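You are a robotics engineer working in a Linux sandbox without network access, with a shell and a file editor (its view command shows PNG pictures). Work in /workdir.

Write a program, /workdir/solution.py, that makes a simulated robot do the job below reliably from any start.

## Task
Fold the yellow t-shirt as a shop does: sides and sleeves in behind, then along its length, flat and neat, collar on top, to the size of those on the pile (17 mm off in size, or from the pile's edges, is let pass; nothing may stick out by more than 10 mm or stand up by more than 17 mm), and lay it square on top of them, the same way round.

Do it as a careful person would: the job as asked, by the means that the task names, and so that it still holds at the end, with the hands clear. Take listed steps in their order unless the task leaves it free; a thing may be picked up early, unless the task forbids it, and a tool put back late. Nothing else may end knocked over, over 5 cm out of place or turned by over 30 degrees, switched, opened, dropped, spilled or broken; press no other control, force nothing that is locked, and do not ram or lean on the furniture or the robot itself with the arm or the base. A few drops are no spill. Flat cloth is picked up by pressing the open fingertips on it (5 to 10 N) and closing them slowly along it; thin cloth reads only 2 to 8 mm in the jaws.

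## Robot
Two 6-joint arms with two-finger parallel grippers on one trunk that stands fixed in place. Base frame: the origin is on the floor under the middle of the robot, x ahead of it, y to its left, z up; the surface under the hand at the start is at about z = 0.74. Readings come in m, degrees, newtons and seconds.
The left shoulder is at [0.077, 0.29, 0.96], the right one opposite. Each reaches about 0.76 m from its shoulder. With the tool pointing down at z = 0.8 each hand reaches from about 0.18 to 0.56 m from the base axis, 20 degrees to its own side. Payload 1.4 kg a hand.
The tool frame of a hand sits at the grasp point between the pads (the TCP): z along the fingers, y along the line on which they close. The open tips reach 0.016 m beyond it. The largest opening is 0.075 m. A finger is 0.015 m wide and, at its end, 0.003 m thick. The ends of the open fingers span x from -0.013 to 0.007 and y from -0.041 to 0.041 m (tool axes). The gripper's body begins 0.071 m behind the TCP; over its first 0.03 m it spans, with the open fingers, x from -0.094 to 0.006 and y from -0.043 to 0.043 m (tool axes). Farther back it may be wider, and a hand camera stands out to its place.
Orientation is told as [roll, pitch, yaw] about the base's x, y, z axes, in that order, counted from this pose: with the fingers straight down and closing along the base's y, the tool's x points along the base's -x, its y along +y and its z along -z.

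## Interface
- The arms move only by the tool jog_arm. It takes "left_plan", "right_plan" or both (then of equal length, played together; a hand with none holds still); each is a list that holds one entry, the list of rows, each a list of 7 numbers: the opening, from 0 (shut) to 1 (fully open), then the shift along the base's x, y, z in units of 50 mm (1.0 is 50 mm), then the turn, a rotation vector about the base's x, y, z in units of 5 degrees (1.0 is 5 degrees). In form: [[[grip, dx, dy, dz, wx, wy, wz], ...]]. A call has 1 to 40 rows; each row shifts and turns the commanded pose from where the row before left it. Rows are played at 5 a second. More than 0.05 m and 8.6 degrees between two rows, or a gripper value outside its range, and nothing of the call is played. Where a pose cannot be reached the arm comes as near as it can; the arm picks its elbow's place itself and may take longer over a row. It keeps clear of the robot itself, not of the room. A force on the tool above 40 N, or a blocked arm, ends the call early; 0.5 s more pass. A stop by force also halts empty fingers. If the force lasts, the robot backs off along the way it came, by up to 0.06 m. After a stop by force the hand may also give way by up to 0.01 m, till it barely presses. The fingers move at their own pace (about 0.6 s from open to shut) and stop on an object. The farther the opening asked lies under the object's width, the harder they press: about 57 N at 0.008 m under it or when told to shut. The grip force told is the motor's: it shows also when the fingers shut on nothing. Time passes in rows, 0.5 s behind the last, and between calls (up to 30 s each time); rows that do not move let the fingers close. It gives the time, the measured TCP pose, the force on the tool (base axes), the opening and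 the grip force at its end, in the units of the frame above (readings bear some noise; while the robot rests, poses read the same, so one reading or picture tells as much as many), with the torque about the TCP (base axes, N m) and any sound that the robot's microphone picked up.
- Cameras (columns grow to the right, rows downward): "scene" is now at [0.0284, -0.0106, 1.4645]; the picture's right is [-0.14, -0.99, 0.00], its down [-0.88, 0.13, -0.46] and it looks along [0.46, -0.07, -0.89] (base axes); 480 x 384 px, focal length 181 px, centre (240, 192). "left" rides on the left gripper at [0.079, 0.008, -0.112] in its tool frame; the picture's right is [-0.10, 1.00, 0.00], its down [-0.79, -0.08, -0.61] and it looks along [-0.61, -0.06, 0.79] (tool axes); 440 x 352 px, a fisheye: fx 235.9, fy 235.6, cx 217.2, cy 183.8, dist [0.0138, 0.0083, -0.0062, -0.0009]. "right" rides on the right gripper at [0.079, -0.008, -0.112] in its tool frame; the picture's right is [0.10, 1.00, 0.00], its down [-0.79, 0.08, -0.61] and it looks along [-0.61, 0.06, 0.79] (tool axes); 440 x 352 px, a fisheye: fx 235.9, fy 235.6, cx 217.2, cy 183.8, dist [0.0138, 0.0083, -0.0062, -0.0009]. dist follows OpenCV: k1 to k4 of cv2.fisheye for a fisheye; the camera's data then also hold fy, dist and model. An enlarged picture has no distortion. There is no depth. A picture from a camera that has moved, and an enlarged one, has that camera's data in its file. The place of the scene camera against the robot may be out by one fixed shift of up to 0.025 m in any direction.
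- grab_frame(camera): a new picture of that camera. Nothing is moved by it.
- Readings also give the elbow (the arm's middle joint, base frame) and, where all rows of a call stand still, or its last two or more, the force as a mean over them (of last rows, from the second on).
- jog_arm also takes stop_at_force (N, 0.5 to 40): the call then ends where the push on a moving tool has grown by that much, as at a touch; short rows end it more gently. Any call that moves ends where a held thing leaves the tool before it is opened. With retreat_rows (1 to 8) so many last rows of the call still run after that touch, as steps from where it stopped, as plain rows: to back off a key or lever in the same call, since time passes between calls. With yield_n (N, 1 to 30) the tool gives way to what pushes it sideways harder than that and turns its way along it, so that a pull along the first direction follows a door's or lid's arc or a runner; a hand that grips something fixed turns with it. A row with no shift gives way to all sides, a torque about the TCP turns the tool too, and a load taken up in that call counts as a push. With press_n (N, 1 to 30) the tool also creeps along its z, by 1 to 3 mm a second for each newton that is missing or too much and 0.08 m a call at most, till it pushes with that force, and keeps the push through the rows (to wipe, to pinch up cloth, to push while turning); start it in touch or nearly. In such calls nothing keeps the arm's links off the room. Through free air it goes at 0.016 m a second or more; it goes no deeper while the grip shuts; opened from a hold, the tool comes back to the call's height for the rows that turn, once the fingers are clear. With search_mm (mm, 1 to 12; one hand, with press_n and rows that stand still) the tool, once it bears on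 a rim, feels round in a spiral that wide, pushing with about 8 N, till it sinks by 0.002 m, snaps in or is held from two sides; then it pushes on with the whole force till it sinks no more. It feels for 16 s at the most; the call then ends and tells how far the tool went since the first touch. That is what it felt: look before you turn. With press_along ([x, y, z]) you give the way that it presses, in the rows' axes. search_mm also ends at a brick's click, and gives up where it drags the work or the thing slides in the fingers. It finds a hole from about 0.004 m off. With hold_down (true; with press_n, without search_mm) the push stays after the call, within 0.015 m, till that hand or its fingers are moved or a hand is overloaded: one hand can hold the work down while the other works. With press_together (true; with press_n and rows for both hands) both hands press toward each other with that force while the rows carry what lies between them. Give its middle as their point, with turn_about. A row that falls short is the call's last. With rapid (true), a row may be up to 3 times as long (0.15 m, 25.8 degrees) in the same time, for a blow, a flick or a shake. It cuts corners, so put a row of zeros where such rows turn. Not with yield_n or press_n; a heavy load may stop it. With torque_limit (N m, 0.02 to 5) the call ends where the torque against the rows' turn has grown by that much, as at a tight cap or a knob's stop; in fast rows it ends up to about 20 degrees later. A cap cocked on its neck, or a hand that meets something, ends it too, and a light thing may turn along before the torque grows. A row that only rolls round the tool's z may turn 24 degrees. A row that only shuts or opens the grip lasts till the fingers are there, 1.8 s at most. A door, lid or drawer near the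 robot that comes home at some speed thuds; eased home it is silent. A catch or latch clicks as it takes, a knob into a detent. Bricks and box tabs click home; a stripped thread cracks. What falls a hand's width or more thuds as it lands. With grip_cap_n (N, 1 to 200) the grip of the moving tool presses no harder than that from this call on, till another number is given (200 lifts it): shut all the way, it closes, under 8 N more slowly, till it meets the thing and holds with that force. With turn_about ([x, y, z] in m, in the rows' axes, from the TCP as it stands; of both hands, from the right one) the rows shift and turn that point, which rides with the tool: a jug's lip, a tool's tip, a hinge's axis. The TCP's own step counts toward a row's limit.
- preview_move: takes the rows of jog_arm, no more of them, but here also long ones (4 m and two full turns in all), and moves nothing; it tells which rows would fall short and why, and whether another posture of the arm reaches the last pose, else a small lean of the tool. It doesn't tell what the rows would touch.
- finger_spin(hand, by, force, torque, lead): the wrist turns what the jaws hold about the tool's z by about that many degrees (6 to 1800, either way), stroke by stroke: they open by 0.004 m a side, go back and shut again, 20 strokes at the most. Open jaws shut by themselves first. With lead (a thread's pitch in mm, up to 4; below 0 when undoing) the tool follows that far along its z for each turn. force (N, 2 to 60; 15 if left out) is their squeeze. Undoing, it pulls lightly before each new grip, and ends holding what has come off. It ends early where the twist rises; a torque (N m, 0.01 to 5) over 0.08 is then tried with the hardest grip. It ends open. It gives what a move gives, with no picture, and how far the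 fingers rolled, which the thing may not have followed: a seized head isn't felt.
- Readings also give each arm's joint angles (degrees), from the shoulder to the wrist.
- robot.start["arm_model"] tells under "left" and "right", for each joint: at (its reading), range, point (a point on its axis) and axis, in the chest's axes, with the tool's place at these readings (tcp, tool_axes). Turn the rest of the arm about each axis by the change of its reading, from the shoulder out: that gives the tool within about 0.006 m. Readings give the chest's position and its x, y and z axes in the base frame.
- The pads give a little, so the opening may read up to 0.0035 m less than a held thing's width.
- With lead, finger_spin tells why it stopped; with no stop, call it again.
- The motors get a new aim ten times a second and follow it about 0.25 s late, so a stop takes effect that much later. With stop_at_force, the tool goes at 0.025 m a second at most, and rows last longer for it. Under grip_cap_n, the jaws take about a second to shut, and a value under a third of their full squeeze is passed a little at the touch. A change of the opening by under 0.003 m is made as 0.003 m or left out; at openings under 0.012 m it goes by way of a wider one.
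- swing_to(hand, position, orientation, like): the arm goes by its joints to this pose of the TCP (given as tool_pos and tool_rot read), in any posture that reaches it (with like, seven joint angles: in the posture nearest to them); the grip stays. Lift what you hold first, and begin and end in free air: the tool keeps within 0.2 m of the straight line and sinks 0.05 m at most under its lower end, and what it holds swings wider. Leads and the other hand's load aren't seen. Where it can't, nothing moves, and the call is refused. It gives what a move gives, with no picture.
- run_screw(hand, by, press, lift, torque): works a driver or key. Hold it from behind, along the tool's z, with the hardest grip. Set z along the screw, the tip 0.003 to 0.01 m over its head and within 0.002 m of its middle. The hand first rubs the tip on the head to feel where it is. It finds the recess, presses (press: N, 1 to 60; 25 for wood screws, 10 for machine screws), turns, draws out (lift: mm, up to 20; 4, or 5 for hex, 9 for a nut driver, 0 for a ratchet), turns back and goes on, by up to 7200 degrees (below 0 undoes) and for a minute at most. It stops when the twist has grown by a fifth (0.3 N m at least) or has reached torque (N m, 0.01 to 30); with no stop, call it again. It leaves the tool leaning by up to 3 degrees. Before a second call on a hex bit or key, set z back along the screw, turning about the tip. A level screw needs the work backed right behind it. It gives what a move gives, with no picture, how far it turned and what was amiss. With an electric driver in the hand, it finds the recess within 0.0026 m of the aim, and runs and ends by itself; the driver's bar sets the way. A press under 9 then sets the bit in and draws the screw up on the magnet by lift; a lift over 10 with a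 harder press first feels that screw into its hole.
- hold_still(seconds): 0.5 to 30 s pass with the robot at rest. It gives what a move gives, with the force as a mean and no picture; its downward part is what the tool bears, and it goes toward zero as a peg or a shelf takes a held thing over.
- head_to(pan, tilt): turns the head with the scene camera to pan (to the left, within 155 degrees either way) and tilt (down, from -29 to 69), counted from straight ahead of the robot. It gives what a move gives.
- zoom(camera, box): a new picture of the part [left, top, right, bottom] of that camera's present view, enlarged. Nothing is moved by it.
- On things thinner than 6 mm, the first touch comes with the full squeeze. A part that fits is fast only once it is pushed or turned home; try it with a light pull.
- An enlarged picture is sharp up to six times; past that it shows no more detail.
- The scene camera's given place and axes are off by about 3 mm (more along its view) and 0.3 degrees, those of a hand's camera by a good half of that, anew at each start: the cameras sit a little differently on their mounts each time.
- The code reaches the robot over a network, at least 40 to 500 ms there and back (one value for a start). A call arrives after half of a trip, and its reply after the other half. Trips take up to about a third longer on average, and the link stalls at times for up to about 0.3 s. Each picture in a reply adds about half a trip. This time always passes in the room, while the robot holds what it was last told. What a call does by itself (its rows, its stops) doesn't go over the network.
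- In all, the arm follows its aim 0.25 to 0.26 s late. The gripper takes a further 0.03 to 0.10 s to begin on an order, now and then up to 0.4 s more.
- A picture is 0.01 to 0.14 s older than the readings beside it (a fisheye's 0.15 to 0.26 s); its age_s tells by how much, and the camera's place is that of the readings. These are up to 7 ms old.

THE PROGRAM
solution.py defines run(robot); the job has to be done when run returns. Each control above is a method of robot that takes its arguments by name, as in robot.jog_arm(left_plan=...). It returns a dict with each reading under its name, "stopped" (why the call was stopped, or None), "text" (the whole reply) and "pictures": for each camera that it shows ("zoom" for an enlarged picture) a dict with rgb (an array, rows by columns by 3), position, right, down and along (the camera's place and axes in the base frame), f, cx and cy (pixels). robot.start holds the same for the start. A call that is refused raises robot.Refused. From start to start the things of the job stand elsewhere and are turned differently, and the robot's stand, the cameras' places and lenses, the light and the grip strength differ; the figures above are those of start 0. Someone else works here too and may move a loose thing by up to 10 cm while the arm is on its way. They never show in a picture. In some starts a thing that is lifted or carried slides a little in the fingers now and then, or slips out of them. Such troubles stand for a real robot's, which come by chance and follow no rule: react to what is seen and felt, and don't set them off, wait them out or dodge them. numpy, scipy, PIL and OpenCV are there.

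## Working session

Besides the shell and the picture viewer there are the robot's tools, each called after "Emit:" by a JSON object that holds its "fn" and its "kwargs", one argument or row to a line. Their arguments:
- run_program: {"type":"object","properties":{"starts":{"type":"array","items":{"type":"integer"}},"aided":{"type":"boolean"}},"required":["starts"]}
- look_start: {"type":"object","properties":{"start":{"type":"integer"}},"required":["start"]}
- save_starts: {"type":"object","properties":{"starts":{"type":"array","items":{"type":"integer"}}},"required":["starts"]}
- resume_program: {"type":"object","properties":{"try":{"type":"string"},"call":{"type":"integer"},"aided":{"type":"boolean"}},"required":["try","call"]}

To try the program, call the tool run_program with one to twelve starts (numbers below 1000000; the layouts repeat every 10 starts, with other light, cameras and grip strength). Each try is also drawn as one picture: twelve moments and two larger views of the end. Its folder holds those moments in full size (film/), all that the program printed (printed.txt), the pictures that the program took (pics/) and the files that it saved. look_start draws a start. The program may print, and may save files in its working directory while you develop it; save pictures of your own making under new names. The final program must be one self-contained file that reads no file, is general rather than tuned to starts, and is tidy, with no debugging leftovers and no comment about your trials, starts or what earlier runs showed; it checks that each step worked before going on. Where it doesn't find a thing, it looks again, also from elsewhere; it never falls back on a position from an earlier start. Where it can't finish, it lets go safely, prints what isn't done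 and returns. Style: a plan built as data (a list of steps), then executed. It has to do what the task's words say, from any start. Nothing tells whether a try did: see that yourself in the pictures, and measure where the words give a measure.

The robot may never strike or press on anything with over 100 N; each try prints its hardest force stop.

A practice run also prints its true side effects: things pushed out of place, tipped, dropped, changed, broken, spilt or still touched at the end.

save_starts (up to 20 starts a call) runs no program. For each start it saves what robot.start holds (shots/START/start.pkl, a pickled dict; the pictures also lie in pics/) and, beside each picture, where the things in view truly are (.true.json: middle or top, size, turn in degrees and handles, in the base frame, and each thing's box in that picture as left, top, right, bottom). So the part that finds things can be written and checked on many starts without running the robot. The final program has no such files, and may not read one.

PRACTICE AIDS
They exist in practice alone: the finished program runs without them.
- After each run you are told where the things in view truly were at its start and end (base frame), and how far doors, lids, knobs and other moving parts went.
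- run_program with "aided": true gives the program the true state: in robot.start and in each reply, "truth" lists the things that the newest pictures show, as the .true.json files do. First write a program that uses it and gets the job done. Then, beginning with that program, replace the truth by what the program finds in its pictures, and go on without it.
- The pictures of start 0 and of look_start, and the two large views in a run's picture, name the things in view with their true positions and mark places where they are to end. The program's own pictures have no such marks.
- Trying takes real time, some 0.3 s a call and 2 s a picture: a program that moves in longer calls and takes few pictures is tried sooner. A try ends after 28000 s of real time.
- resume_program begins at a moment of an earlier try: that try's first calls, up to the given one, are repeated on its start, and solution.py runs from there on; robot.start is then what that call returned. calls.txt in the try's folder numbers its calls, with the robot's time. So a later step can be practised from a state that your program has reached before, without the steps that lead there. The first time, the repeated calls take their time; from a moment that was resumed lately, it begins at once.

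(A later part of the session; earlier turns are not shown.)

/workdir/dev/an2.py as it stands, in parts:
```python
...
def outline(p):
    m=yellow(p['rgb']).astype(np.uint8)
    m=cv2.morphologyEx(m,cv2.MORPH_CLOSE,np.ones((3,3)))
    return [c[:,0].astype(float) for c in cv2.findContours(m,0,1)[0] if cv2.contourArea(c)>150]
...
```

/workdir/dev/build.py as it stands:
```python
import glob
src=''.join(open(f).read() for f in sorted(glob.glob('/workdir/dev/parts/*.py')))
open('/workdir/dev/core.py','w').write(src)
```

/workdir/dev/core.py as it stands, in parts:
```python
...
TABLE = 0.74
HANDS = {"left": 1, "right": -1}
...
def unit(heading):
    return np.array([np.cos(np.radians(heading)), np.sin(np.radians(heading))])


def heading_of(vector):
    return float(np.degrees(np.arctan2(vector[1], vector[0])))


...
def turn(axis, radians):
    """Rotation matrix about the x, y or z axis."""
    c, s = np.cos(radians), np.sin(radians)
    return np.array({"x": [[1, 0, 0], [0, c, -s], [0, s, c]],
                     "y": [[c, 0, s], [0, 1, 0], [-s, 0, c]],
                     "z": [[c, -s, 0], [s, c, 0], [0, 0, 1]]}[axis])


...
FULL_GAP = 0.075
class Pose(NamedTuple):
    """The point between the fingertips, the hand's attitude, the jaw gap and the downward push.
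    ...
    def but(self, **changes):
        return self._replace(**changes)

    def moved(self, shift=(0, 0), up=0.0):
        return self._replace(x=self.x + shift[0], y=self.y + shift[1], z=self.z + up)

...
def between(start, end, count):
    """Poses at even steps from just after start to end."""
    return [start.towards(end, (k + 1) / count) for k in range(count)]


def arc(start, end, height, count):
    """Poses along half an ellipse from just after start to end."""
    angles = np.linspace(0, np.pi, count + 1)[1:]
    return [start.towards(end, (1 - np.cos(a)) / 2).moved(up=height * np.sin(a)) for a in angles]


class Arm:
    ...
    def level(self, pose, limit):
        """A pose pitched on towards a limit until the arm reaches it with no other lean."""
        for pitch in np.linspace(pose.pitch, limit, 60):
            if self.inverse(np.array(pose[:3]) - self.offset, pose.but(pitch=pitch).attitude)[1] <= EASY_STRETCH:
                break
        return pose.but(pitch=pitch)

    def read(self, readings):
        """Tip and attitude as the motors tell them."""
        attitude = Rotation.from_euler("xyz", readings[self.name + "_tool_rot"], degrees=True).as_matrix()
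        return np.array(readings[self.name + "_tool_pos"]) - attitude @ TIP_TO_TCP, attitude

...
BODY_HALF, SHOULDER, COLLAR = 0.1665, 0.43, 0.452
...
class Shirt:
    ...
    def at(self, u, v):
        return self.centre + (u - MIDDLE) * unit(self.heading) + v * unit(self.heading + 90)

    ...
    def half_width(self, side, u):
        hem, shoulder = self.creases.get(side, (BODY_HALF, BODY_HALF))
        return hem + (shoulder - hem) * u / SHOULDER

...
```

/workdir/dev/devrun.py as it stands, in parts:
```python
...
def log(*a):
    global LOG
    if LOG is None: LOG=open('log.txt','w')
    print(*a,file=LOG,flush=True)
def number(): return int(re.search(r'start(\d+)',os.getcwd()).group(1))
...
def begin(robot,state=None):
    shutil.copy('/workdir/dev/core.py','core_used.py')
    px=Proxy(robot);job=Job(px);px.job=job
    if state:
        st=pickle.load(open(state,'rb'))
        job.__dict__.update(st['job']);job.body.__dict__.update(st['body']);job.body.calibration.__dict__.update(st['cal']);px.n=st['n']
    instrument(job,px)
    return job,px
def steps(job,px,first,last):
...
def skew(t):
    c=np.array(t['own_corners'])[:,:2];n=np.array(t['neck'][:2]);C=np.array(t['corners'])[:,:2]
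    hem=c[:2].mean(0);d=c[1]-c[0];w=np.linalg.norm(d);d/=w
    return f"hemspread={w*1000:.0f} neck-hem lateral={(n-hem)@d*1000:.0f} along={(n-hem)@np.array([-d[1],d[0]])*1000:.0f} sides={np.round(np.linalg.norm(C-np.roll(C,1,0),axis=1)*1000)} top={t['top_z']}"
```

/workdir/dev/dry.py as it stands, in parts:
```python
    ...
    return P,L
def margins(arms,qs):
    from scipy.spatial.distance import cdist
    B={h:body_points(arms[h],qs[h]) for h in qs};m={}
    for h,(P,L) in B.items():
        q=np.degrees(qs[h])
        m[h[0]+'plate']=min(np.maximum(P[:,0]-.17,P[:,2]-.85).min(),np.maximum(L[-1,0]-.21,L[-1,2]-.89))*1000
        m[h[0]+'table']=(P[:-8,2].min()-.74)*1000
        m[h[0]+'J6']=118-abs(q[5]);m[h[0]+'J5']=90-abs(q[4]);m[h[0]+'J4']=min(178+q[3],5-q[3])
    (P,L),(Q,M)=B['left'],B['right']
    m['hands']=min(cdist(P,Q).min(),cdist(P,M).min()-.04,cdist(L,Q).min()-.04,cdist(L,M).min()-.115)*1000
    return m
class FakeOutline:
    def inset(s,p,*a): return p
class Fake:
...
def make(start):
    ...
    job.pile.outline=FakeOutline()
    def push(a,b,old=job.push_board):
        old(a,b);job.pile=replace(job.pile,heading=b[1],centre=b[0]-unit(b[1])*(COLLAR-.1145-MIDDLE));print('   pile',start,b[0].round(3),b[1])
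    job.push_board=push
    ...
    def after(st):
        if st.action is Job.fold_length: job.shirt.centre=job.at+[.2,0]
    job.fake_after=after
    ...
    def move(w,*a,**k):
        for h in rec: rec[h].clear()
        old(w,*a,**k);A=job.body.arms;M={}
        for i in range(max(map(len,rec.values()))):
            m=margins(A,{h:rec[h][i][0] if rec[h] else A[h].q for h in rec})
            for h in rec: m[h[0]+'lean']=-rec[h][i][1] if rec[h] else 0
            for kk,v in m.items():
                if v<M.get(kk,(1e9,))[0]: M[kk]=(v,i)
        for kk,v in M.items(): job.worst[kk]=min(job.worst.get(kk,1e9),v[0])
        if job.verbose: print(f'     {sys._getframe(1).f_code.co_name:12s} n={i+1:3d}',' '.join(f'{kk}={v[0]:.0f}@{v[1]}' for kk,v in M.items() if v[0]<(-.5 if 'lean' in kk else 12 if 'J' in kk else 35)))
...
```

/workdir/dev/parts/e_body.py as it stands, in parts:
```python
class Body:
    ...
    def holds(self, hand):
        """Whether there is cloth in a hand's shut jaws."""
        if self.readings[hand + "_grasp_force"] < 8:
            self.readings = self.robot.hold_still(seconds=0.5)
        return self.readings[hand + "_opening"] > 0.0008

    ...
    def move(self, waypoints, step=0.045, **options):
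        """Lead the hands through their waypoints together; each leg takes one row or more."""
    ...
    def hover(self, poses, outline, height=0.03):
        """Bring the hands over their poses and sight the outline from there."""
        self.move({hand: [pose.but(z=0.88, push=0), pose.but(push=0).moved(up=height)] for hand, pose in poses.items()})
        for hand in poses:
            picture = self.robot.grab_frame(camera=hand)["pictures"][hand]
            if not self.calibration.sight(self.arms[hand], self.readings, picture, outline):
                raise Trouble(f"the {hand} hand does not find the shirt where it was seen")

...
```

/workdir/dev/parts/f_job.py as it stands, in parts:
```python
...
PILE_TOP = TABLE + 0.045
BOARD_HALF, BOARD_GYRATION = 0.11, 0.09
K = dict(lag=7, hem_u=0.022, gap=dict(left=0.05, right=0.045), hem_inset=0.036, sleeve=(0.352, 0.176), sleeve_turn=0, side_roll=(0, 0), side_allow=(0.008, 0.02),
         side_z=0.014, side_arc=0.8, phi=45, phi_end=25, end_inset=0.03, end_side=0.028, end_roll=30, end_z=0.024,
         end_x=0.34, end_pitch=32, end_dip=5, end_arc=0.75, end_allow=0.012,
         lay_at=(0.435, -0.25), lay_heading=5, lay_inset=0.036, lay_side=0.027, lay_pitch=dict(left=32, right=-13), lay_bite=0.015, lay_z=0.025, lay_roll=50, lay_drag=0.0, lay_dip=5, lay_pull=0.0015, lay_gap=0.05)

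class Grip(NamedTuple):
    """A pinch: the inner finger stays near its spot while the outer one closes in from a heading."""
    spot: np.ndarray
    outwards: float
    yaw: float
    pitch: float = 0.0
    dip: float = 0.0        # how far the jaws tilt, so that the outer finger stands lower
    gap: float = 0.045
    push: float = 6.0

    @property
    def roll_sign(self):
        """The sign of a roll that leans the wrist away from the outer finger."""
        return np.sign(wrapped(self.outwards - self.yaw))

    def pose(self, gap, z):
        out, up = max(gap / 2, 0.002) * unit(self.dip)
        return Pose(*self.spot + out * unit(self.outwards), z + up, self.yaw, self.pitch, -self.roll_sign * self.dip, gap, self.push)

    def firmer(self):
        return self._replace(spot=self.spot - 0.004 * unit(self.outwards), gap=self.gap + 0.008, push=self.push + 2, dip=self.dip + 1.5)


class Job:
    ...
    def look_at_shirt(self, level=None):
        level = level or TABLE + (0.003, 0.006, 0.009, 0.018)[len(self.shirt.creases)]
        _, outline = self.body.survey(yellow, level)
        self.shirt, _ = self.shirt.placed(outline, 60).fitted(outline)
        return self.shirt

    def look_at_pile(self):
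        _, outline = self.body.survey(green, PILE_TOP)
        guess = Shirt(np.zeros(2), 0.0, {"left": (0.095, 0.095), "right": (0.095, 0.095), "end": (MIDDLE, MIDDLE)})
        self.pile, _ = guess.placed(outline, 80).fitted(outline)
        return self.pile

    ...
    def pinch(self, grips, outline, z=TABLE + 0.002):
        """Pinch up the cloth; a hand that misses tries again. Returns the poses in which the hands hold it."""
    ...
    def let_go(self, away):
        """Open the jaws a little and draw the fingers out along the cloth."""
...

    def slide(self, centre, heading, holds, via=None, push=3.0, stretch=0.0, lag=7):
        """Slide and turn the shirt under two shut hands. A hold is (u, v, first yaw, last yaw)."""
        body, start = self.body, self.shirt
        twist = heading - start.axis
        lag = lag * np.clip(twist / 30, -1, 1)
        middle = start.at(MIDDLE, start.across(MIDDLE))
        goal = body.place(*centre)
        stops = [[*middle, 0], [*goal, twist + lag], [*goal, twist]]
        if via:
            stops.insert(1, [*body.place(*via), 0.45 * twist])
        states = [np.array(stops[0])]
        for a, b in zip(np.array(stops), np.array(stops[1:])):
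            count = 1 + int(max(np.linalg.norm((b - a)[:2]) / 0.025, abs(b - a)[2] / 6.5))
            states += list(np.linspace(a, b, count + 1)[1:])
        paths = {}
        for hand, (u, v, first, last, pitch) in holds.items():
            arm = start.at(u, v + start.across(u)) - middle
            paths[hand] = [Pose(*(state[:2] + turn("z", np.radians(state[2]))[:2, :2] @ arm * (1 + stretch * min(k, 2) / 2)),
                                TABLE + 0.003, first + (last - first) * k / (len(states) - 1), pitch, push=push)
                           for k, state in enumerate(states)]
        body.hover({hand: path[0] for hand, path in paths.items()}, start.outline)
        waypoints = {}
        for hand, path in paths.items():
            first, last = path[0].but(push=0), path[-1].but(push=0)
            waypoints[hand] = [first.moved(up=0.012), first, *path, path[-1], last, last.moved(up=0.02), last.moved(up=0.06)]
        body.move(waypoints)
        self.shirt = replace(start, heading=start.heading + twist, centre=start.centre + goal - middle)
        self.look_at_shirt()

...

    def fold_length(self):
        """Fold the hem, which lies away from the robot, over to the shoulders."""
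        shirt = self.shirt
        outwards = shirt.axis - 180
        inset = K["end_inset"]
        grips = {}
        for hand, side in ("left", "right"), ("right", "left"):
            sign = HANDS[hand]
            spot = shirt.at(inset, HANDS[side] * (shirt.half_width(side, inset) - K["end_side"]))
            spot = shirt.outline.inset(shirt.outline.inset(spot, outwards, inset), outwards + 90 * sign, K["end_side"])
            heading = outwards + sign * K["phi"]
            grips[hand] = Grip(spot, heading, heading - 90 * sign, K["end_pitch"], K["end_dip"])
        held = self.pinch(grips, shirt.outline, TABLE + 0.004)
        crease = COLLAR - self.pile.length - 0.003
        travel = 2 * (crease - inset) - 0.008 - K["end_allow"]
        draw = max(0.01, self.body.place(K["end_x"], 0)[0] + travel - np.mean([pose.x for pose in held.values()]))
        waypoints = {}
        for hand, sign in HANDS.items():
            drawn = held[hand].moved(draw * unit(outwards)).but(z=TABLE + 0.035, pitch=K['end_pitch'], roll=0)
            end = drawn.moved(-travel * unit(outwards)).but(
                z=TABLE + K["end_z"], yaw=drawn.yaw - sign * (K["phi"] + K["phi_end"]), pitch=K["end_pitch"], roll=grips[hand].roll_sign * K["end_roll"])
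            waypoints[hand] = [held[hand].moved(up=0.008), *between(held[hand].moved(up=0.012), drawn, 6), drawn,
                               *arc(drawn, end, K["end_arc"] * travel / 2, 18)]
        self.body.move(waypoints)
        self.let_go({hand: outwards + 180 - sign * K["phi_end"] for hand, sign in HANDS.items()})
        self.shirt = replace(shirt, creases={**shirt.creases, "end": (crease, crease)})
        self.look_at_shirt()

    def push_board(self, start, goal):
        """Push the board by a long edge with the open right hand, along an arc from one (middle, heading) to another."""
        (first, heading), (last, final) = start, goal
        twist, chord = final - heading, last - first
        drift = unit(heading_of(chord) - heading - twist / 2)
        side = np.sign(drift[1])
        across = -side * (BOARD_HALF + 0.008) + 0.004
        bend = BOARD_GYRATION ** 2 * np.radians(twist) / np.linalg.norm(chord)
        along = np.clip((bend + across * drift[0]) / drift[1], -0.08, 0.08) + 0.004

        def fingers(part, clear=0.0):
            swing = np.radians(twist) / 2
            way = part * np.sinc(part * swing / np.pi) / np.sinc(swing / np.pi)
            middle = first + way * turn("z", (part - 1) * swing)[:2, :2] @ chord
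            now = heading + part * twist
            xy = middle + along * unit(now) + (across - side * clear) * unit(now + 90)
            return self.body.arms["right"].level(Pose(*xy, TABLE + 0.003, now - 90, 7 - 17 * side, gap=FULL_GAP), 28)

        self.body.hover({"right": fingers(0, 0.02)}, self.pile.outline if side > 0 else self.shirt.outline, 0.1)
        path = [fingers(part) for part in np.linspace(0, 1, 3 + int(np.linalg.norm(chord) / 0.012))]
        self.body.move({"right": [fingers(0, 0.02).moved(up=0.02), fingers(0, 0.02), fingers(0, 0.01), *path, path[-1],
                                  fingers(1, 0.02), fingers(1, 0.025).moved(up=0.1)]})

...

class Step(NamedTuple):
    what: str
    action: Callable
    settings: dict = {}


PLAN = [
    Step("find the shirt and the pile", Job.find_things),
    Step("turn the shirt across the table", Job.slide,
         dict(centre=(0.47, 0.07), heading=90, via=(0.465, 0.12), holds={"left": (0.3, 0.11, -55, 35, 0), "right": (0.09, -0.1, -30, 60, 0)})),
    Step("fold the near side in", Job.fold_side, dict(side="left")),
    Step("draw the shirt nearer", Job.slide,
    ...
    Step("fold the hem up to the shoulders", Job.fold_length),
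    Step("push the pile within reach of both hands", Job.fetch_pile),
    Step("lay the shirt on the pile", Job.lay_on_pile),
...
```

View /workdir/dev/m.png

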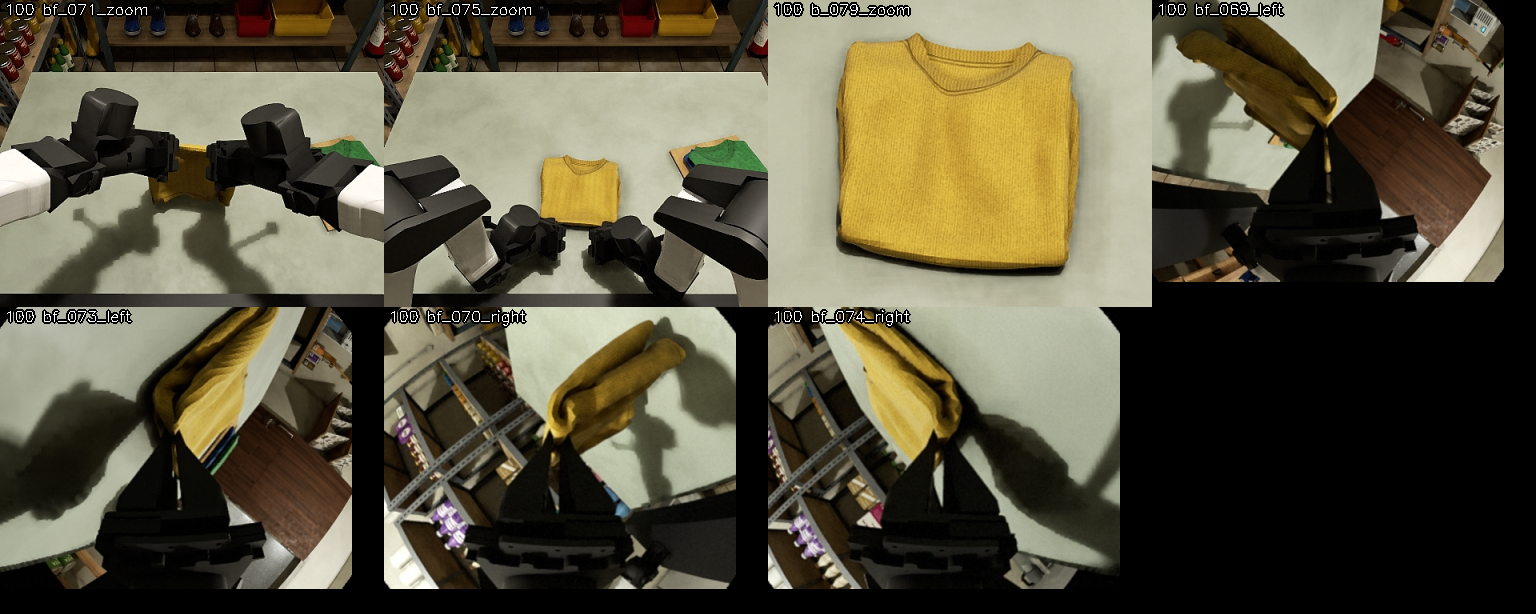

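```bash
cd /workdir; for r in 012_start4 012_start104 013_start100 013_start207 013_start4 015_start4 016_start4 017_start100; do echo $r; grep -E "shirt c|pile c|TROUB" runs/$r/log.txt | cut -c1-190; grep -o 'hem_inset=.*side_allow=([^)]*)' runs/$r/core_used.py; done 2>/dev/null; python - <<'E'
import pickle,glob,numpy as np
for f in sorted(glob.glob('/workdir/runs/013_start*/s[24]_*zoom.pkl')+glob.glob('/workdir/runs/01[567]_start*/s[45]_*zoom.pkl')):
    p,t,_=pickle.load(open(f,'rb'))
    for x in t or []:
        if 'yellow' in x['name']:
            c=np.array(x['own_corners']);C=np.array(x['corners']);print(f[14:],'hem',np.linalg.norm(c[0]-c[1]).round(3),'sides',np.linalg.norm((C-np.roll(C,1,0))[:,:2],axis=1).round(3),x['top_z'])
E
```

```text
012_start4
    6 shirt c=[488.4  22.8] h=8.3 ax=8.3  W=333 L=452 res=0.6 out=2.5 in=-2.3 top 0.748
    8 pile c=[ 353.4 -372.1] h=-7.0 ax=-6.4 left=[72.5 89.9] right=[85.  92.9] end=[229.4 227.2] W=178 L=224 res=1.4 out=4.8 in=-9.5 top 0.748
   15 shirt c=[468.2  78.3] h=90.5 ax=90.5  W=333 L=452 res=2.0 out=2.7 in=-6.0 top 0.747
   28 shirt c=[456.7  78.5] h=90.5 ax=90.5 left=[81.6 93.4] W=254 L=452 res=1.1 out=2.3 in=-5.8 top 0.769
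hem_inset=0.03, sleeve=(0.362, 0.182), sleeve_turn=0, side_roll=(40, 40), side_allow=(0.008, 0.02)
012_start104
    6 shirt c=[501.4  -4.8] h=7.8 ax=7.8  W=333 L=452 res=0.6 out=2.4 in=-1.9 top 0.748
    8 pile c=[ 361.6 -397.2] h=-7.7 ax=-6.9 left=[71.6 90. ] right=[85.2 91.4] end=[230.7 227.8] W=176 L=223 res=1.5 out=5.3 in=-9.5 top 0.748
   15 shirt c=[472.   59.3] h=93.5 ax=93.5  W=333 L=452 res=1.6 out=3.7 in=-6.3 top 0.748
   28 shirt c=[460.3  58.5] h=93.1 ax=93.1 left=[111.   88.5] W=266 L=452 res=1.3 out=3.9 in=-5.4 top 0.769
hem_inset=0.03, sleeve=(0.362, 0.182), sleeve_turn=0, side_roll=(40, 40), side_allow=(0.008, 0.02)
013_start100
    6 shirt c=[533.5 -24.1] h=0.8 ax=0.8  W=333 L=452 res=0.8 out=2.7 in=-2.4 top 0.748
    8 pile c=[ 360.7 -444.8] h=16.1 ax=17.4 left=[65.2 82.3] right=[100.4  99.2] end=[227.3 229. ] W=178 L=224 res=1.6 out=4.2 in=-9.0 top 0.748
   15 shirt c=[461.7  80.4] h=91.3 ax=91.3  W=333 L=452 res=1.6 out=4.6 in=-5.9 top 0.747
   26 shirt c=[450.1  77.1] h=91.4 ax=91.4 left=[90.1 99. ] W=261 L=452 res=1.3 out=3.2 in=-6.9 top 0.77
   33 shirt c=[350.8  59.8] h=89.7 ax=89.7 left=[89.2 91.7] W=257 L=452 res=1.4 out=3.4 in=-6.3 top 0.77
   44 shirt c=[374.4  59.8] h=87.8 ax=90.1 left=[100.3 115.1] right=[94.4 75.4] W=193 L=452 res=2.1 out=5.8 in=-13.8 top 0.77
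   51 shirt c=[383.7  47.1] h=177.4 ax=172.1 left=[156.2 121.3] right=[36.9 80.7] W=198 L=452 res=11.9 out=9.3 in=-55.9 top 0.772
TROUBLE the right hand does not find the shirt where it was seen
hem_inset=0.036, sleeve=(0.362, 0.182), sleeve_turn=0, side_roll=(0, 0), side_allow=(0.008, 0.02)
013_start207
    6 shirt c=[462.1  58.9] h=-3.8 ax=-3.8  W=333 L=452 res=0.7 out=3.2 in=-1.8 top 0.749
    8 pile c=[ 360.9 -376.2] h=-29.6 ax=-28.8 left=[67.6 88.7] right=[83.9 93. ] end=[227.8 225.1] W=175 L=226 res=1.1 out=3.0 in=-8.7 top 0.749
   15 shirt c=[458.2  82.3] h=91.3 ax=91.3  W=333 L=452 res=1.4 out=3.0 in=-5.1 top 0.749
   26 shirt c=[445.8  83.2] h=92.3 ax=92.3 left=[92.8 94.6] W=260 L=452 res=1.1 out=2.4 in=-4.8 top 0.767
   33 shirt c=[334.   63.9] h=89.8 ax=89.8 left=[91.5 88.8] W=257 L=452 res=1.1 out=1.8 in=-5.1 top 0.766
TROUBLE the left hand caught no cloth
hem_inset=0.036, sleeve=(0.362, 0.182), sleeve_turn=0, side_roll=(0, 0), side_allow=(0.008, 0.02)
013_start4
    6 shirt c=[488.5  22.9] h=8.2 ax=8.2  W=333 L=452 res=0.6 out=2.5 in=-2.3 top 0.748
    8 pile c=[ 354.1 -371.7] h=-6.9 ax=-6.5 left=[72.7 88.8] right=[84.4 94.2] end=[229.  226.6] W=178 L=224 res=1.4 out=4.0 in=-9.3 top 0.748
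   15 shirt c=[469.2  76.5] h=92.2 ax=92.2  W=333 L=452 res=1.9 out=2.4 in=-6.9 top 0.748
   26 shirt c=[456.7  75.5] h=92.0 ax=92.0 left=[92.4 97.2] W=261 L=452 res=1.1 out=1.9 in=-7.1 top 0.776
   33 shirt c=[362.1  70. ] h=88.9 ax=88.9 left=[88.  52.5] W=236 L=452 res=3.2 out=23.8 in=-15.1 top 0.776
   44 shirt c=[355.   78.1] h=85.5 ax=85.8 left=[64.  59.4] right=[130.5 120.6] W=187 L=452 res=2.1 out=12.5 in=-18.6 top 0.777
   51 shirt c=[393.3  78.7] h=180.3 ax=167.5 left=[173.8  93.3] right=[ -1.2 112.4] W=190 L=452 res=8.1 out=5.9 in=-51.3 top 0.775
TROUBLE the right hand does not find the shirt where it was seen
hem_inset=0.036, sleeve=(0.362, 0.182), sleeve_turn=0, side_roll=(0, 0), side_allow=(0.008, 0.02)
015_start4
   33 shirt c=[362.8  66.3] h=88.9 ax=88.9 left=[92.9 95.6] W=261 L=452 res=1.1 out=2.0 in=-6.3 top 0.776
TROUBLE the left hand caught no cloth
hem_inset=0.036, sleeve=(0.362, 0.182), sleeve_turn=0, side_roll=(0, 0), side_allow=(0.008, 0.02)
016_start4
hem_inset=0.036, sleeve=(0.362, 0.182), sleeve_turn=0, side_roll=(0, 0), side_allow=(0.008, 0.02)
017_start100
   51 shirt c=[420.3   1.1] h=177.3 ax=180.1 left=[79.8 98. ] right=[113.7  90.2] W=191 L=452 res=1.9 out=3.2 in=-9.9 top 0.769
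   63 shirt c=[512.7  -5.3] h=174.9 ax=175.1 left=[ 97.2 102.6] right=[ 99.9 102.2] end=[221.  223.9] W=203 L=230 res=1.5 out=10.7 in=-5.4 top 0.774
hem_inset=0.036, sleeve=(0.352, 0.176), sleeve_turn=0, side_roll=(0, 0), side_allow=(0.008, 0.02)
013_start100/s2_026_zoom.pkl hem 0.204 sides [0.353 0.424 0.257 0.354] 0.77
013_start100/s4_044_zoom.pkl hem 0.077 sides [0.183 0.424 0.185 0.421] 0.77
013_start207/s2_026_zoom.pkl hem 0.204 sides [0.353 0.425 0.258 0.357] 0.767
013_start207/s4_038_zoom.pkl hem 0.18 sides [0.425 0.234 0.361 0.346] 0.766
013_start4/s2_026_zoom.pkl hem 0.196 sides [0.352 0.424 0.26  0.357] 0.776
013_start4/s4_044_zoom.pkl hem 0.069 sides [0.424 0.19  0.417 0.171] 0.777
015_start4/s4_038_zoom.pkl hem 0.167 sides [0.423 0.23  0.365 0.338] 0.776
017_start100/s5_051_zoom.pkl hem 0.078 sides [0.422 0.173 0.425 0.186] 0.769
```

```bash
cd /workdir; python - <<'E'
f='dev/parts/f_job.py';s=open(f).read()
a=s.index('K = dict(');b=s.index('class Grip')
s=s[:a]+'''K = dict(hem_u=0.022, gap=dict(left=0.05, right=0.045), hem_inset=0.036, sleeve=(0.352, 0.176), side_roll=(0, 0), side_allow=(0.008, 0.02),
         side_z=0.014, side_arc=0.8, side_extra=0.012, taper=0.04, phi=45, phi_end=25, end_inset=0.03, end_side=0.024, end_roll=30, end_z=0.024,
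         end_x=0.34, end_pitch=32, end_dip=5, end_arc=0.75, end_allow=-0.004,
         lay_at=(0.43, -0.21), lay_heading=0, lay_inset=0.03, lay_side=0.026, lay_pitch=32, lay_bite=0.016, lay_z=0.032, lay_roll=45,
         lay_dip=9, lay_pull=0.006, lay_gap=0.05, lay_shift=0.011, lay_tries=2)


'''+s[b:]
a=s.index('    def slide(');b=s.index('    def fold_length(')
s=s[:a]+'''    def slide(self, centre, heading, holds, via=None, level=TABLE + 0.003, stretch=0.0):
        """Slide and turn the shirt under shut hands. A hold is (u, v, first yaw, last yaw, pitch)."""
        body, start = self.body, self.shirt
        twist = heading - start.axis if len(holds) > 1 else 0.0
        lag = 7 * np.clip(twist / 30, -1, 1)
        goal = body.place(*centre)
        stops = [[*start.middle, 0], [*goal, twist + lag], [*goal, twist]]
        if via:
            stops.insert(1, [*body.place(*via), 0.45 * twist])
        states = [np.array(stops[0])]
        for a, b in zip(np.array(stops), np.array(stops[1:])):
            count = 1 + int(max(np.linalg.norm((b - a)[:2]) / 0.025, abs(b - a)[2] / 6.5))
            states += list(np.linspace(a, b, count + 1)[1:])
        paths = {}
        for hand, (u, v, first, last, pitch) in holds.items():
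            arm = start.at(u, v + start.across(u)) - start.middle
            paths[hand] = [Pose(*(state[:2] + turn("z", np.radians(state[2]))[:2, :2] @ arm * (1 + stretch * min(k, 2) / 2)),
                                level, first + (last - first) * k / (len(states) - 1), pitch, push=3.0)
                           for k, state in enumerate(states)]
        body.hover({hand: path[0] for hand, path in paths.items()}, start.outline, 0.03 + 2 * (level - TABLE))
        waypoints = {}
        for hand, path in paths.items():
            first, last = path[0].but(push=0), path[-1].but(push=0)
            waypoints[hand] = [first.moved(up=0.016), first.moved(up=0.007), first, *path, path[-1], last, last.moved(up=0.02), last.moved(up=0.06)]
        body.move(waypoints)
        self.shirt = replace(start, heading=start.heading + twist, centre=start.centre + goal - start.middle)
        self.look_at_shirt()

    def fold_side(self, side):
        """Fold a side with its sleeve over onto the back; the right hand takes the hem, the left the sleeve."""
        shirt, sign = self.shirt, HANDS[side]
        outwards = shirt.heading + 90 * sign
        spots = {"right": (K["hem_u"], BODY_HALF - K["hem_inset"]), "left": K["sleeve"]}
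        places = {hand: shirt.at(u, sign * v) for hand, (u, v) in spots.items()}
        places["right"] = shirt.outline.inset(places["right"], shirt.heading + 180, K["hem_u"])
        places["right"] = shirt.outline.inset(places["right"], outwards, K["hem_inset"])
        grips = {hand: Grip(place, outwards, shirt.heading - 90 - 90 * HANDS[hand], gap=K["gap"][hand])
                 for hand, place in places.items()}
        held = self.pinch(grips, shirt.outline)
        crease = (self.pile.width + K["side_extra"] - np.array([K["taper"], 0])) / 2
        for other in shirt.creases.values():
            crease += np.clip(crease - other, -0.008, 0.008)
        folded = replace(shirt, creases={**shirt.creases, side: crease})
        inwards = outwards + 180 + sign * heading_of([SHOULDER, crease[1] - crease[0]])
        waypoints = {}
        for i, (hand, (u, v)) in enumerate(spots.items()):
            travel = 2 * (v - folded.half_width(side, u)) - K["side_allow"][i]
            end = held[hand].moved(travel * unit(inwards)).but(
                z=TABLE + K["side_z"] + 0.004 * (i + (i + 1) * len(shirt.creases)), roll=grips[hand].roll_sign * K["side_roll"][i])
            waypoints[hand] = arc(held[hand], end, K["side_arc"] * travel / 2, 12)
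        self.body.move(waypoints)
        self.let_go({hand: inwards for hand in grips})
        self.shirt = folded
        self.look_at_shirt()

'''+s[b:]
s=s.replace('''        crease = COLLAR - self.pile.length - 0.003
''','''        crease = COLLAR - self.pile.length + K["lay_shift"]
''').replace('''travel = 2 * (crease - inset) - 0.008 - K["end_allow"]''','''travel = 2 * (crease - inset) - 0.032 - K["end_allow"]''')
a=s.index('    def push_board(');b=s.index('class Step(')
s=s[:a]+'''    def push_board(self, start, goal, outline=None):
        """Push the board by a long edge with the open right hand, along an arc from one (middle, heading) to another."""
        (first, heading), (last, final) = start, goal
        twist, chord = final - heading, last - first
        drift = unit(heading_of(chord) - heading - twist / 2)
        side = np.sign(drift[1])
        across = -side * (BOARD_HALF + 0.008) + 0.004
        bend = BOARD_GYRATION ** 2 * np.radians(twist) / np.linalg.norm(chord)
        along = np.clip((bend + across * drift[0]) / drift[1], -0.08, 0.08) + 0.004

        def fingers(part, clear=0.0):
            swing = np.radians(twist) / 2
            way = part * np.sinc(part * swing / np.pi) / np.sinc(swing / np.pi)
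            middle = first + way * turn("z", (part - 1) * swing)[:2, :2] @ chord
            now = heading + part * twist
            xy = middle + along * unit(now) + (across - side * clear) * unit(now + 90)
            return self.body.arms["right"].level(Pose(*xy, TABLE + 0.002, now - 90, 7 - 17 * side, gap=FULL_GAP), 28)

        before = fingers(0, 0.028)
        self.body.hover({"right": before}, outline, 0.1)
        path = [fingers(part) for part in np.linspace(0, 1, 3 + int(np.linalg.norm(chord) / 0.012))]
        self.body.move({"right": [*(before.moved(up=up) for up in (0.03, 0.015, 0.006, 0)), fingers(0, 0.018), fingers(0, 0.009),
                                  *path, path[-1], fingers(1, 0.02), fingers(1, 0.025).moved(up=0.1)]})

    def fetch_pile(self):
        """Push the board to where both hands reach the pile."""
        pile = self.look_at_pile()
        self.home = pile.middle, pile.axis
        goal, heading = self.body.place(*K["lay_at"]), K["lay_heading"]
        square = 90 + (pile.axis + heading) / 2
        way = unit(np.clip(heading_of(goal - pile.middle), square - 22, square + 22))
        self.push_board(self.home, (pile.middle + way * (goal - pile.middle)[1] / way[1], heading), pile.outline)
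        self.look_at_pile()
        self.look_at_shirt()

    def return_pile(self):
        self.push_board((self.pile.middle, self.pile.axis), self.home)
        self.shirt = replace(self.shirt, heading=self.home[1])
        self.look_at_shirt(PILE_TOP + 0.02)

    def lay_on_pile(self):
        """Lift the packet by its fold, which lies away from the robot, and lay it over on the pile, collar first."""
        body, shirt, pile = self.body, self.shirt, self.pile
        outwards, length = shirt.axis - 180, shirt.length + K["lay_shift"] - 0.008
        grips = {}
        for hand, side in ("left", "right"), ("right", "left"):
            u = shirt.end(HANDS[side] * 0.07) + K["lay_inset"]
            spot = shirt.at(u, HANDS[side] * (shirt.half_width(side, u) - K["lay_side"]))
            spot = shirt.outline.inset(shirt.outline.inset(spot, outwards, K["lay_inset"]), outwards + 90 * HANDS[hand], K["lay_side"])
            grips[hand] = Grip(spot, outwards, outwards - 90 * HANDS[hand], K["lay_pitch"], K["lay_dip"], K["lay_gap"])
        held = self.pinch(grips, shirt.outline, TABLE + 0.004)
        paths, waypoints = {}, {}
        for hand, pose in held.items():
            sign = HANDS[hand]
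            across = (pose.xy - shirt.middle) @ unit(outwards + 90) + K["lay_pull"] * sign
            end = pile.middle + across * unit(pile.axis + 90) - (length / 2 - K["lay_bite"]) * unit(pile.axis)
            last = Pose(*end, PILE_TOP + K["lay_z"], pile.axis - 90 * sign, pose.pitch, K["lay_roll"] * sign)
            first = last.moved((length - 0.015) * unit(pile.axis), length - 0.025)
            hung = pose.moved(-0.08 * unit(outwards) + K["lay_pull"] * sign * unit(outwards + 90)).but(z=first.z + 0.03, roll=last.roll)
            paths[hand] = [first.moved(up=0.03), first.moved(up=0.03), first, *between(first, last, 14)]
            waypoints[hand] = [pose.moved(up=0.01), *between(pose.moved(up=0.02), hung, 12), *between(hung, paths[hand][0], 14), *paths[hand]]
        body.move(waypoints)
        self.let_go({hand: pile.axis + 180 for hand in HANDS})
        self.shirt = replace(shirt, heading=pile.axis, centre=pile.centre)
        self.look_at_shirt(PILE_TOP + 0.02)


'''+s[b:]
s=s.replace('''    Step("push the pile within''','''    Step("draw the folded shirt to the left", Job.slide,
         dict(centre=(0.395, 0.14), heading=180, level=TABLE + 0.016, holds={"left": (0.33, -0.045, -60, -60, 15)})),
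    Step("push the pile within''')
open(f,'w').write(s)
f='dev/parts/e_body.py';s=open(f).read()
s=s.replace("        for hand in poses:\n            picture","        for hand in poses if outline else ():\n            picture")
open(f,'w').write(s)
f='dev/dry.py';s=open(f).read()
s=s.replace("def margins(arms,qs):","def margins(arms,qs,pile=None):")
s=s.replace("        m[h[0]+'table']=","""        if pile is not None:
            l=np.abs((P[:-8,:2]-pile.middle)@np.array([unit(pile.axis),unit(pile.axis+90)]).T)-[.125,.105]
            m[h[0]+'pile']=np.maximum(l.max(1),P[:-8,2]-PT[0]).min()*1000
        m[h[0]+'table']=""")
s=s.replace("class FakeOutline:","PT=[.791]\nclass FakeOutline:")
s=s.replace("for h in rec})\n            for h in rec: m","for h in rec},job.pile)\n            for h in rec: m")
s=s.replace("def push(a,b,old=job.push_board):\n        old(a,b)","def push(a,b,o=None,old=job.push_board):\n        old(a,b,o)").replace(";print('   pile',start,b[0].round(3),b[1])",";o and print('   pile',start,b[0].round(3),b[1])")
s=s.replace("        if st.action is Job.fold_length: job.shirt.centre=job.at+[.2,0]","        if st.action is Job.fold_length: job.shirt.centre=job.at+[.19,0]\n        PT[0]=.822 if st.action is Job.lay_on_pile else .791")
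open(f,'w').write(s)
E
python dev/dry.py '[0]' | tail -32; python dev/dry.py 'range(10)' | tail -22
```

```text
     let_go       n=  7 
     park         n= 18 
draw the folded shirt to the left 98
     hover        n= 14 
     slide        n= 16 
     park         n= 10 
push the pile within reach of both hands 108
     hover        n= 12 rlean=-7@10
     push_board   n= 32 rpile=20@21 rlean=-2@0
   pile 0 [ 0.43 -0.21] 0
     park         n= 14 
lay the shirt on the pile 122
     hover        n= 16 rlean=-11@14
     pinch        n= 16 rpile=18@5 rlean=-7@0
     lay_on_pile  n= 44 rpile=25@0 rlean=-1@0
     let_go       n=  7 lplate=29@4 rplate=29@4 rJ6=8@6
     park         n= 16 rJ6=8@0
push the pile back 147
     hover        n= 14 rJ6=6@11 rlean=-18@13
     push_board   n= 32 rpile=-22@23 rJ6=6@13 rlean=-19@1
     park         n= 12 
turn the shirt across the table : llean=-30#0 rlean=-21#0
fold the near side in : 
draw the shirt nearer : 
fold the far side in : llean=-2#0
turn the collar towards the robot : lplate=13#0 lJ6=9#0 rlean=-34#0
fold the hem up to the shoulders : ltable=17#0 rtable=17#0 hands=9#0 llean=-23#0 rlean=-23#0
draw the folded shirt to the left : 
push the pile within reach of both hands : rpile=20#0 rlean=-7#0
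lay the shirt on the pile : lplate=29#0 rplate=29#0 rpile=18#0 rJ6=8#0 rlean=-11#0
push the pile back : rpile=-22#0 rJ6=6#0 rlean=-19#0
time 160.79999999999998
   pile 0 [ 0.43 -0.21] 0
   pile 1 [ 0.43 -0.21] 0
   pile 2 [ 0.43 -0.21] 0
   pile 3 [ 0.43 -0.21] 0
   pile 4 [ 0.43 -0.21] 0
   pile 5 [ 0.43 -0.21] 0
   pile 6 [ 0.445 -0.21 ] 0
   pile 7 [ 0.445 -0.21 ] 0
   pile 8 [ 0.43 -0.21] 0
   pile 9 [ 0.43 -0.21] 0
turn the shirt across the table : rplate=27#5 llean=-30#0 rlean=-22#9
fold the near side in : 
draw the shirt nearer : 
fold the far side in : llean=-2#0
turn the collar towards the robot : lplate=13#0 lJ6=9#0 rlean=-34#0
fold the hem up to the shoulders : ltable=17#1 rpile=13#3 rtable=17#0 hands=9#0 llean=-23#1 rlean=-23#0
draw the folded shirt to the left : 
push the pile within reach of both hands : rpile=1#6 rJ4=12#4 rlean=-7#0
lay the shirt on the pile : lplate=29#2 rplate=29#2 rpile=18#0 rJ6=8#2 llean=-2#6 rlean=-11#0
push the pile back : rpile=-22#0 rJ6=6#9 rlean=-19#6
time 160.79999999999998
```

```bash
cd /workdir; python - <<'E'
f='dev/dry.py';s=open(f).read()
s=s.replace("for h in rec},job.pile)","for h in rec},None if sys._getframe(1).f_code.co_name=='push_board' and i>7 else job.pile)")
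open(f,'w').write(s)
E
for k in 'phi=45' 'phi=60' 'phi=60,end_dip=12' 'phi=75,end_dip=14,phi_end=10' 'phi=45,end_dip=12,end_pitch=35'; do echo $k; python dev/dry.py '[0]' "K.update($k)" | grep -A4 "^fold the hem up to the shoulders [0-9]" | tail -4; done;  python dev/dry.py 'range(10)' | tail -4; python - <<'E'
import json,glob
for s in [0,1,2,3,14,5,6,7,8,9]:
    T={t['name']:t for t in json.load(open(glob.glob(f'/workdir/shots/{s}/pics/*scene*.true.json')[0]))['things']}
    print(s,T['folded green t-shirt']['centre'][:2],T['folded green t-shirt']['yaw']+90,end=' | ')
E
```

```text
phi=45
     hover        n= 15 llean=-7@13 rlean=-7@13
     pinch        n= 16 hands=26@13 llean=-4@0 rlean=-4@0
     fold_length  n= 26 ltable=17@6 rtable=17@6 hands=9@14 llean=-23@6 rlean=-23@6
     let_go       n=  7 
phi=60
     hover        n= 15 llean=-3@13 rlean=-3@13
     pinch        n= 16 hands=30@13
     fold_length  n= 30 ltable=20@6 rtable=20@6 hands=1@16 llean=-21@6 rlean=-21@6
     let_go       n=  7 
phi=60,end_dip=12
     hover        n= 15 llean=-4@13 rlean=-4@13
     pinch        n= 16 llean=-1@0 rlean=-1@0
     fold_length  n= 30 ltable=20@6 rtable=20@6 hands=1@16 llean=-21@6 rlean=-21@6
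     let_go       n=  7 
phi=75,end_dip=14,phi_end=10
     hover        n= 15 
     pinch        n= 16 
     fold_length  n= 30 ltable=21@6 rtable=21@6 hands=0@20 llean=-21@6 rlean=-21@6
     let_go       n=  7 lplate=31@4 rplate=31@4
phi=45,end_dip=12,end_pitch=35
     hover        n= 15 llean=-8@13 rlean=-8@13
     pinch        n= 16 ltable=29@5 rtable=29@5 llean=-4@0 rlean=-4@0
     fold_length  n= 26 ltable=16@6 rtable=16@6 hands=20@13 llean=-20@6 rlean=-20@6
     let_go       n=  7 
push the pile within reach of both hands : rpile=1#6 rJ4=12#4 rlean=-7#0
lay the shirt on the pile : lplate=29#2 rplate=29#2 rpile=18#0 rJ6=8#2 llean=-2#6 rlean=-11#0
push the pile back : rpile=17#6 rJ6=6#9 rlean=-19#6
time 160.79999999999998
0 [0.484, -0.418] 16.0 | 1 [0.436, -0.368] 13.0 | 2 [0.503, -0.437] 20.0 | 3 [0.451, -0.359] -12.0 | 14 [0.469, -0.4] -8.0 | 5 [0.433, -0.383] 1.0 | 6 [0.513, -0.392] -3.0 | 7 [0.473, -0.44] -30.0 | 8 [0.412, -0.434] 1.0 | 9 [0.514, -0.449] 27.0 | 
```

```bash
cd /workdir; python - <<'E'
f='dev/parts/f_job.py';s=open(f).read()
s=s.replace("gap=FULL_GAP), 28)","gap=FULL_GAP), max(20, 7 - 17 * side))")
s=s.replace("end_x=0.34, end_pitch=32, end_dip=5","end_x=0.32, end_pitch=33, end_dip=8").replace("phi_end=25","phi_end=20")
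s=s.replace("""pitch=K["end_pitch"], roll=grips[hand].roll_sign * K["end_roll"])""","""pitch=K["end_pitch"] + 7, roll=grips[hand].roll_sign * K["end_roll"])""")
s=s.replace("drawn = held[hand].moved(draw * unit(outwards)).but(z=TABLE + 0.035,","drawn = held[hand].moved(draw * unit(outwards)).but(z=TABLE + 0.045,")
open(f,'w').write(s)
E
python dev/dry.py '[6]' | tail -42 | head -26
```

```text
     let_go       n=  7 
     park         n= 14 
turn the collar towards the robot 61
     hover        n= 19 lJ6=9@15
     slide        n= 26 lplate=13@17 lJ6=9@0 rlean=-34@19
     park         n= 17 rlean=-34@1
fold the hem up to the shoulders 76
     hover        n= 15 llean=-8@13 rlean=-8@13
     pinch        n= 16 ltable=35@5 rtable=35@5 llean=-4@0 rlean=-4@0
     fold_length  n= 26 ltable=29@25 rtable=29@25 hands=13@13 llean=-17@6 rlean=-17@6
     let_go       n=  7 lplate=22@4 ltable=29@0 rplate=22@4 rtable=29@0
     park         n= 18 
draw the folded shirt to the left 97
     hover        n= 14 
     slide        n= 16 
     park         n= 10 
push the pile within reach of both hands 107
     hover        n= 14 rlean=-9@12
     push_board   n= 31 rpile=16@4 rlean=-4@0
   pile 6 [ 0.445 -0.21 ] 0
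     park         n= 14 
lay the shirt on the pile 121
     hover        n= 16 rlean=-11@14
     pinch        n= 16 rpile=18@5 rlean=-7@0
     lay_on_pile  n= 44 rpile=25@0 llean=-2@26 rlean=-1@0
     let_go       n=  7 rJ6=10@6
```

```bash
cd /workdir; python - <<'E'
f='dev/parts/f_job.py';s=open(f).read()
s=s.replace("z=TABLE + 0.045, pitch=K['end_pitch'], roll=0)","z=TABLE + 0.045, pitch=K['end_pitch'] + 7, roll=0)")
s=s.replace("centre=(0.395, 0.14), heading=180, level=TABLE + 0.016","centre=(0.375, 0.145), heading=180, level=TABLE + 0.012")
open(f,'w').write(s)
E
python dev/dry.py 'range(10)' 'K.update(taper=.06,lay_inset=.045,lay_gap=.065,lay_dip=14)'| tail -7
cat > solution.py <<'E'
import sys; sys.path.insert(0,'/workdir/dev')
from devrun import *
def run(robot):
    n=number()%10
    deep=dict(lay_inset=.042,lay_gap=.062,lay_dip=14,lay_bite=.022)
    K.update([dict(taper=.03),dict(taper=.045),dict(taper=.06),dict(taper=.03,**deep),dict(taper=.045,**deep),dict(taper=.06,**deep),
              dict(taper=.045,side_roll=(30,0)),dict(taper=.045,lay_side=.018),dict(taper=.045,side_roll=(30,0),**deep),dict(taper=.03,lay_side=.018,lay_pull=.009)][n])
    job,px=begin(robot)
    old=job.let_go
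    def let_go(a):
        if px.tag=='s9':
            px.tag='s9l';px.zoom(camera='scene',box=[240,110,350,220]);px.tag='s9'
        old(a)
    job.let_go=let_go
    for i in range(len(PLAN)):
        if not steps(job,px,i,i+1): break
        if i in(4,6,7,9,10): log('TRUTH',skew(px.truth))
E
```

```text
turn the collar towards the robot : lplate=13#0 lJ6=9#0 rlean=-34#0
fold the hem up to the shoulders : lplate=22#4 ltable=29#0 rplate=22#1 rpile=13#3 rtable=29#0 hands=14#1 llean=-11#4 rlean=-11#0
draw the folded shirt to the left : 
push the pile within reach of both hands : rpile=6#9 rJ4=12#4 rlean=-12#9
lay the shirt on the pile : lplate=29#2 rplate=29#4 rpile=20#1 rJ6=9#2 llean=-3#6 rlean=-10#0
push the pile back : rpile=17#6 rJ6=6#9 rlean=-19#6
time 160.6
```

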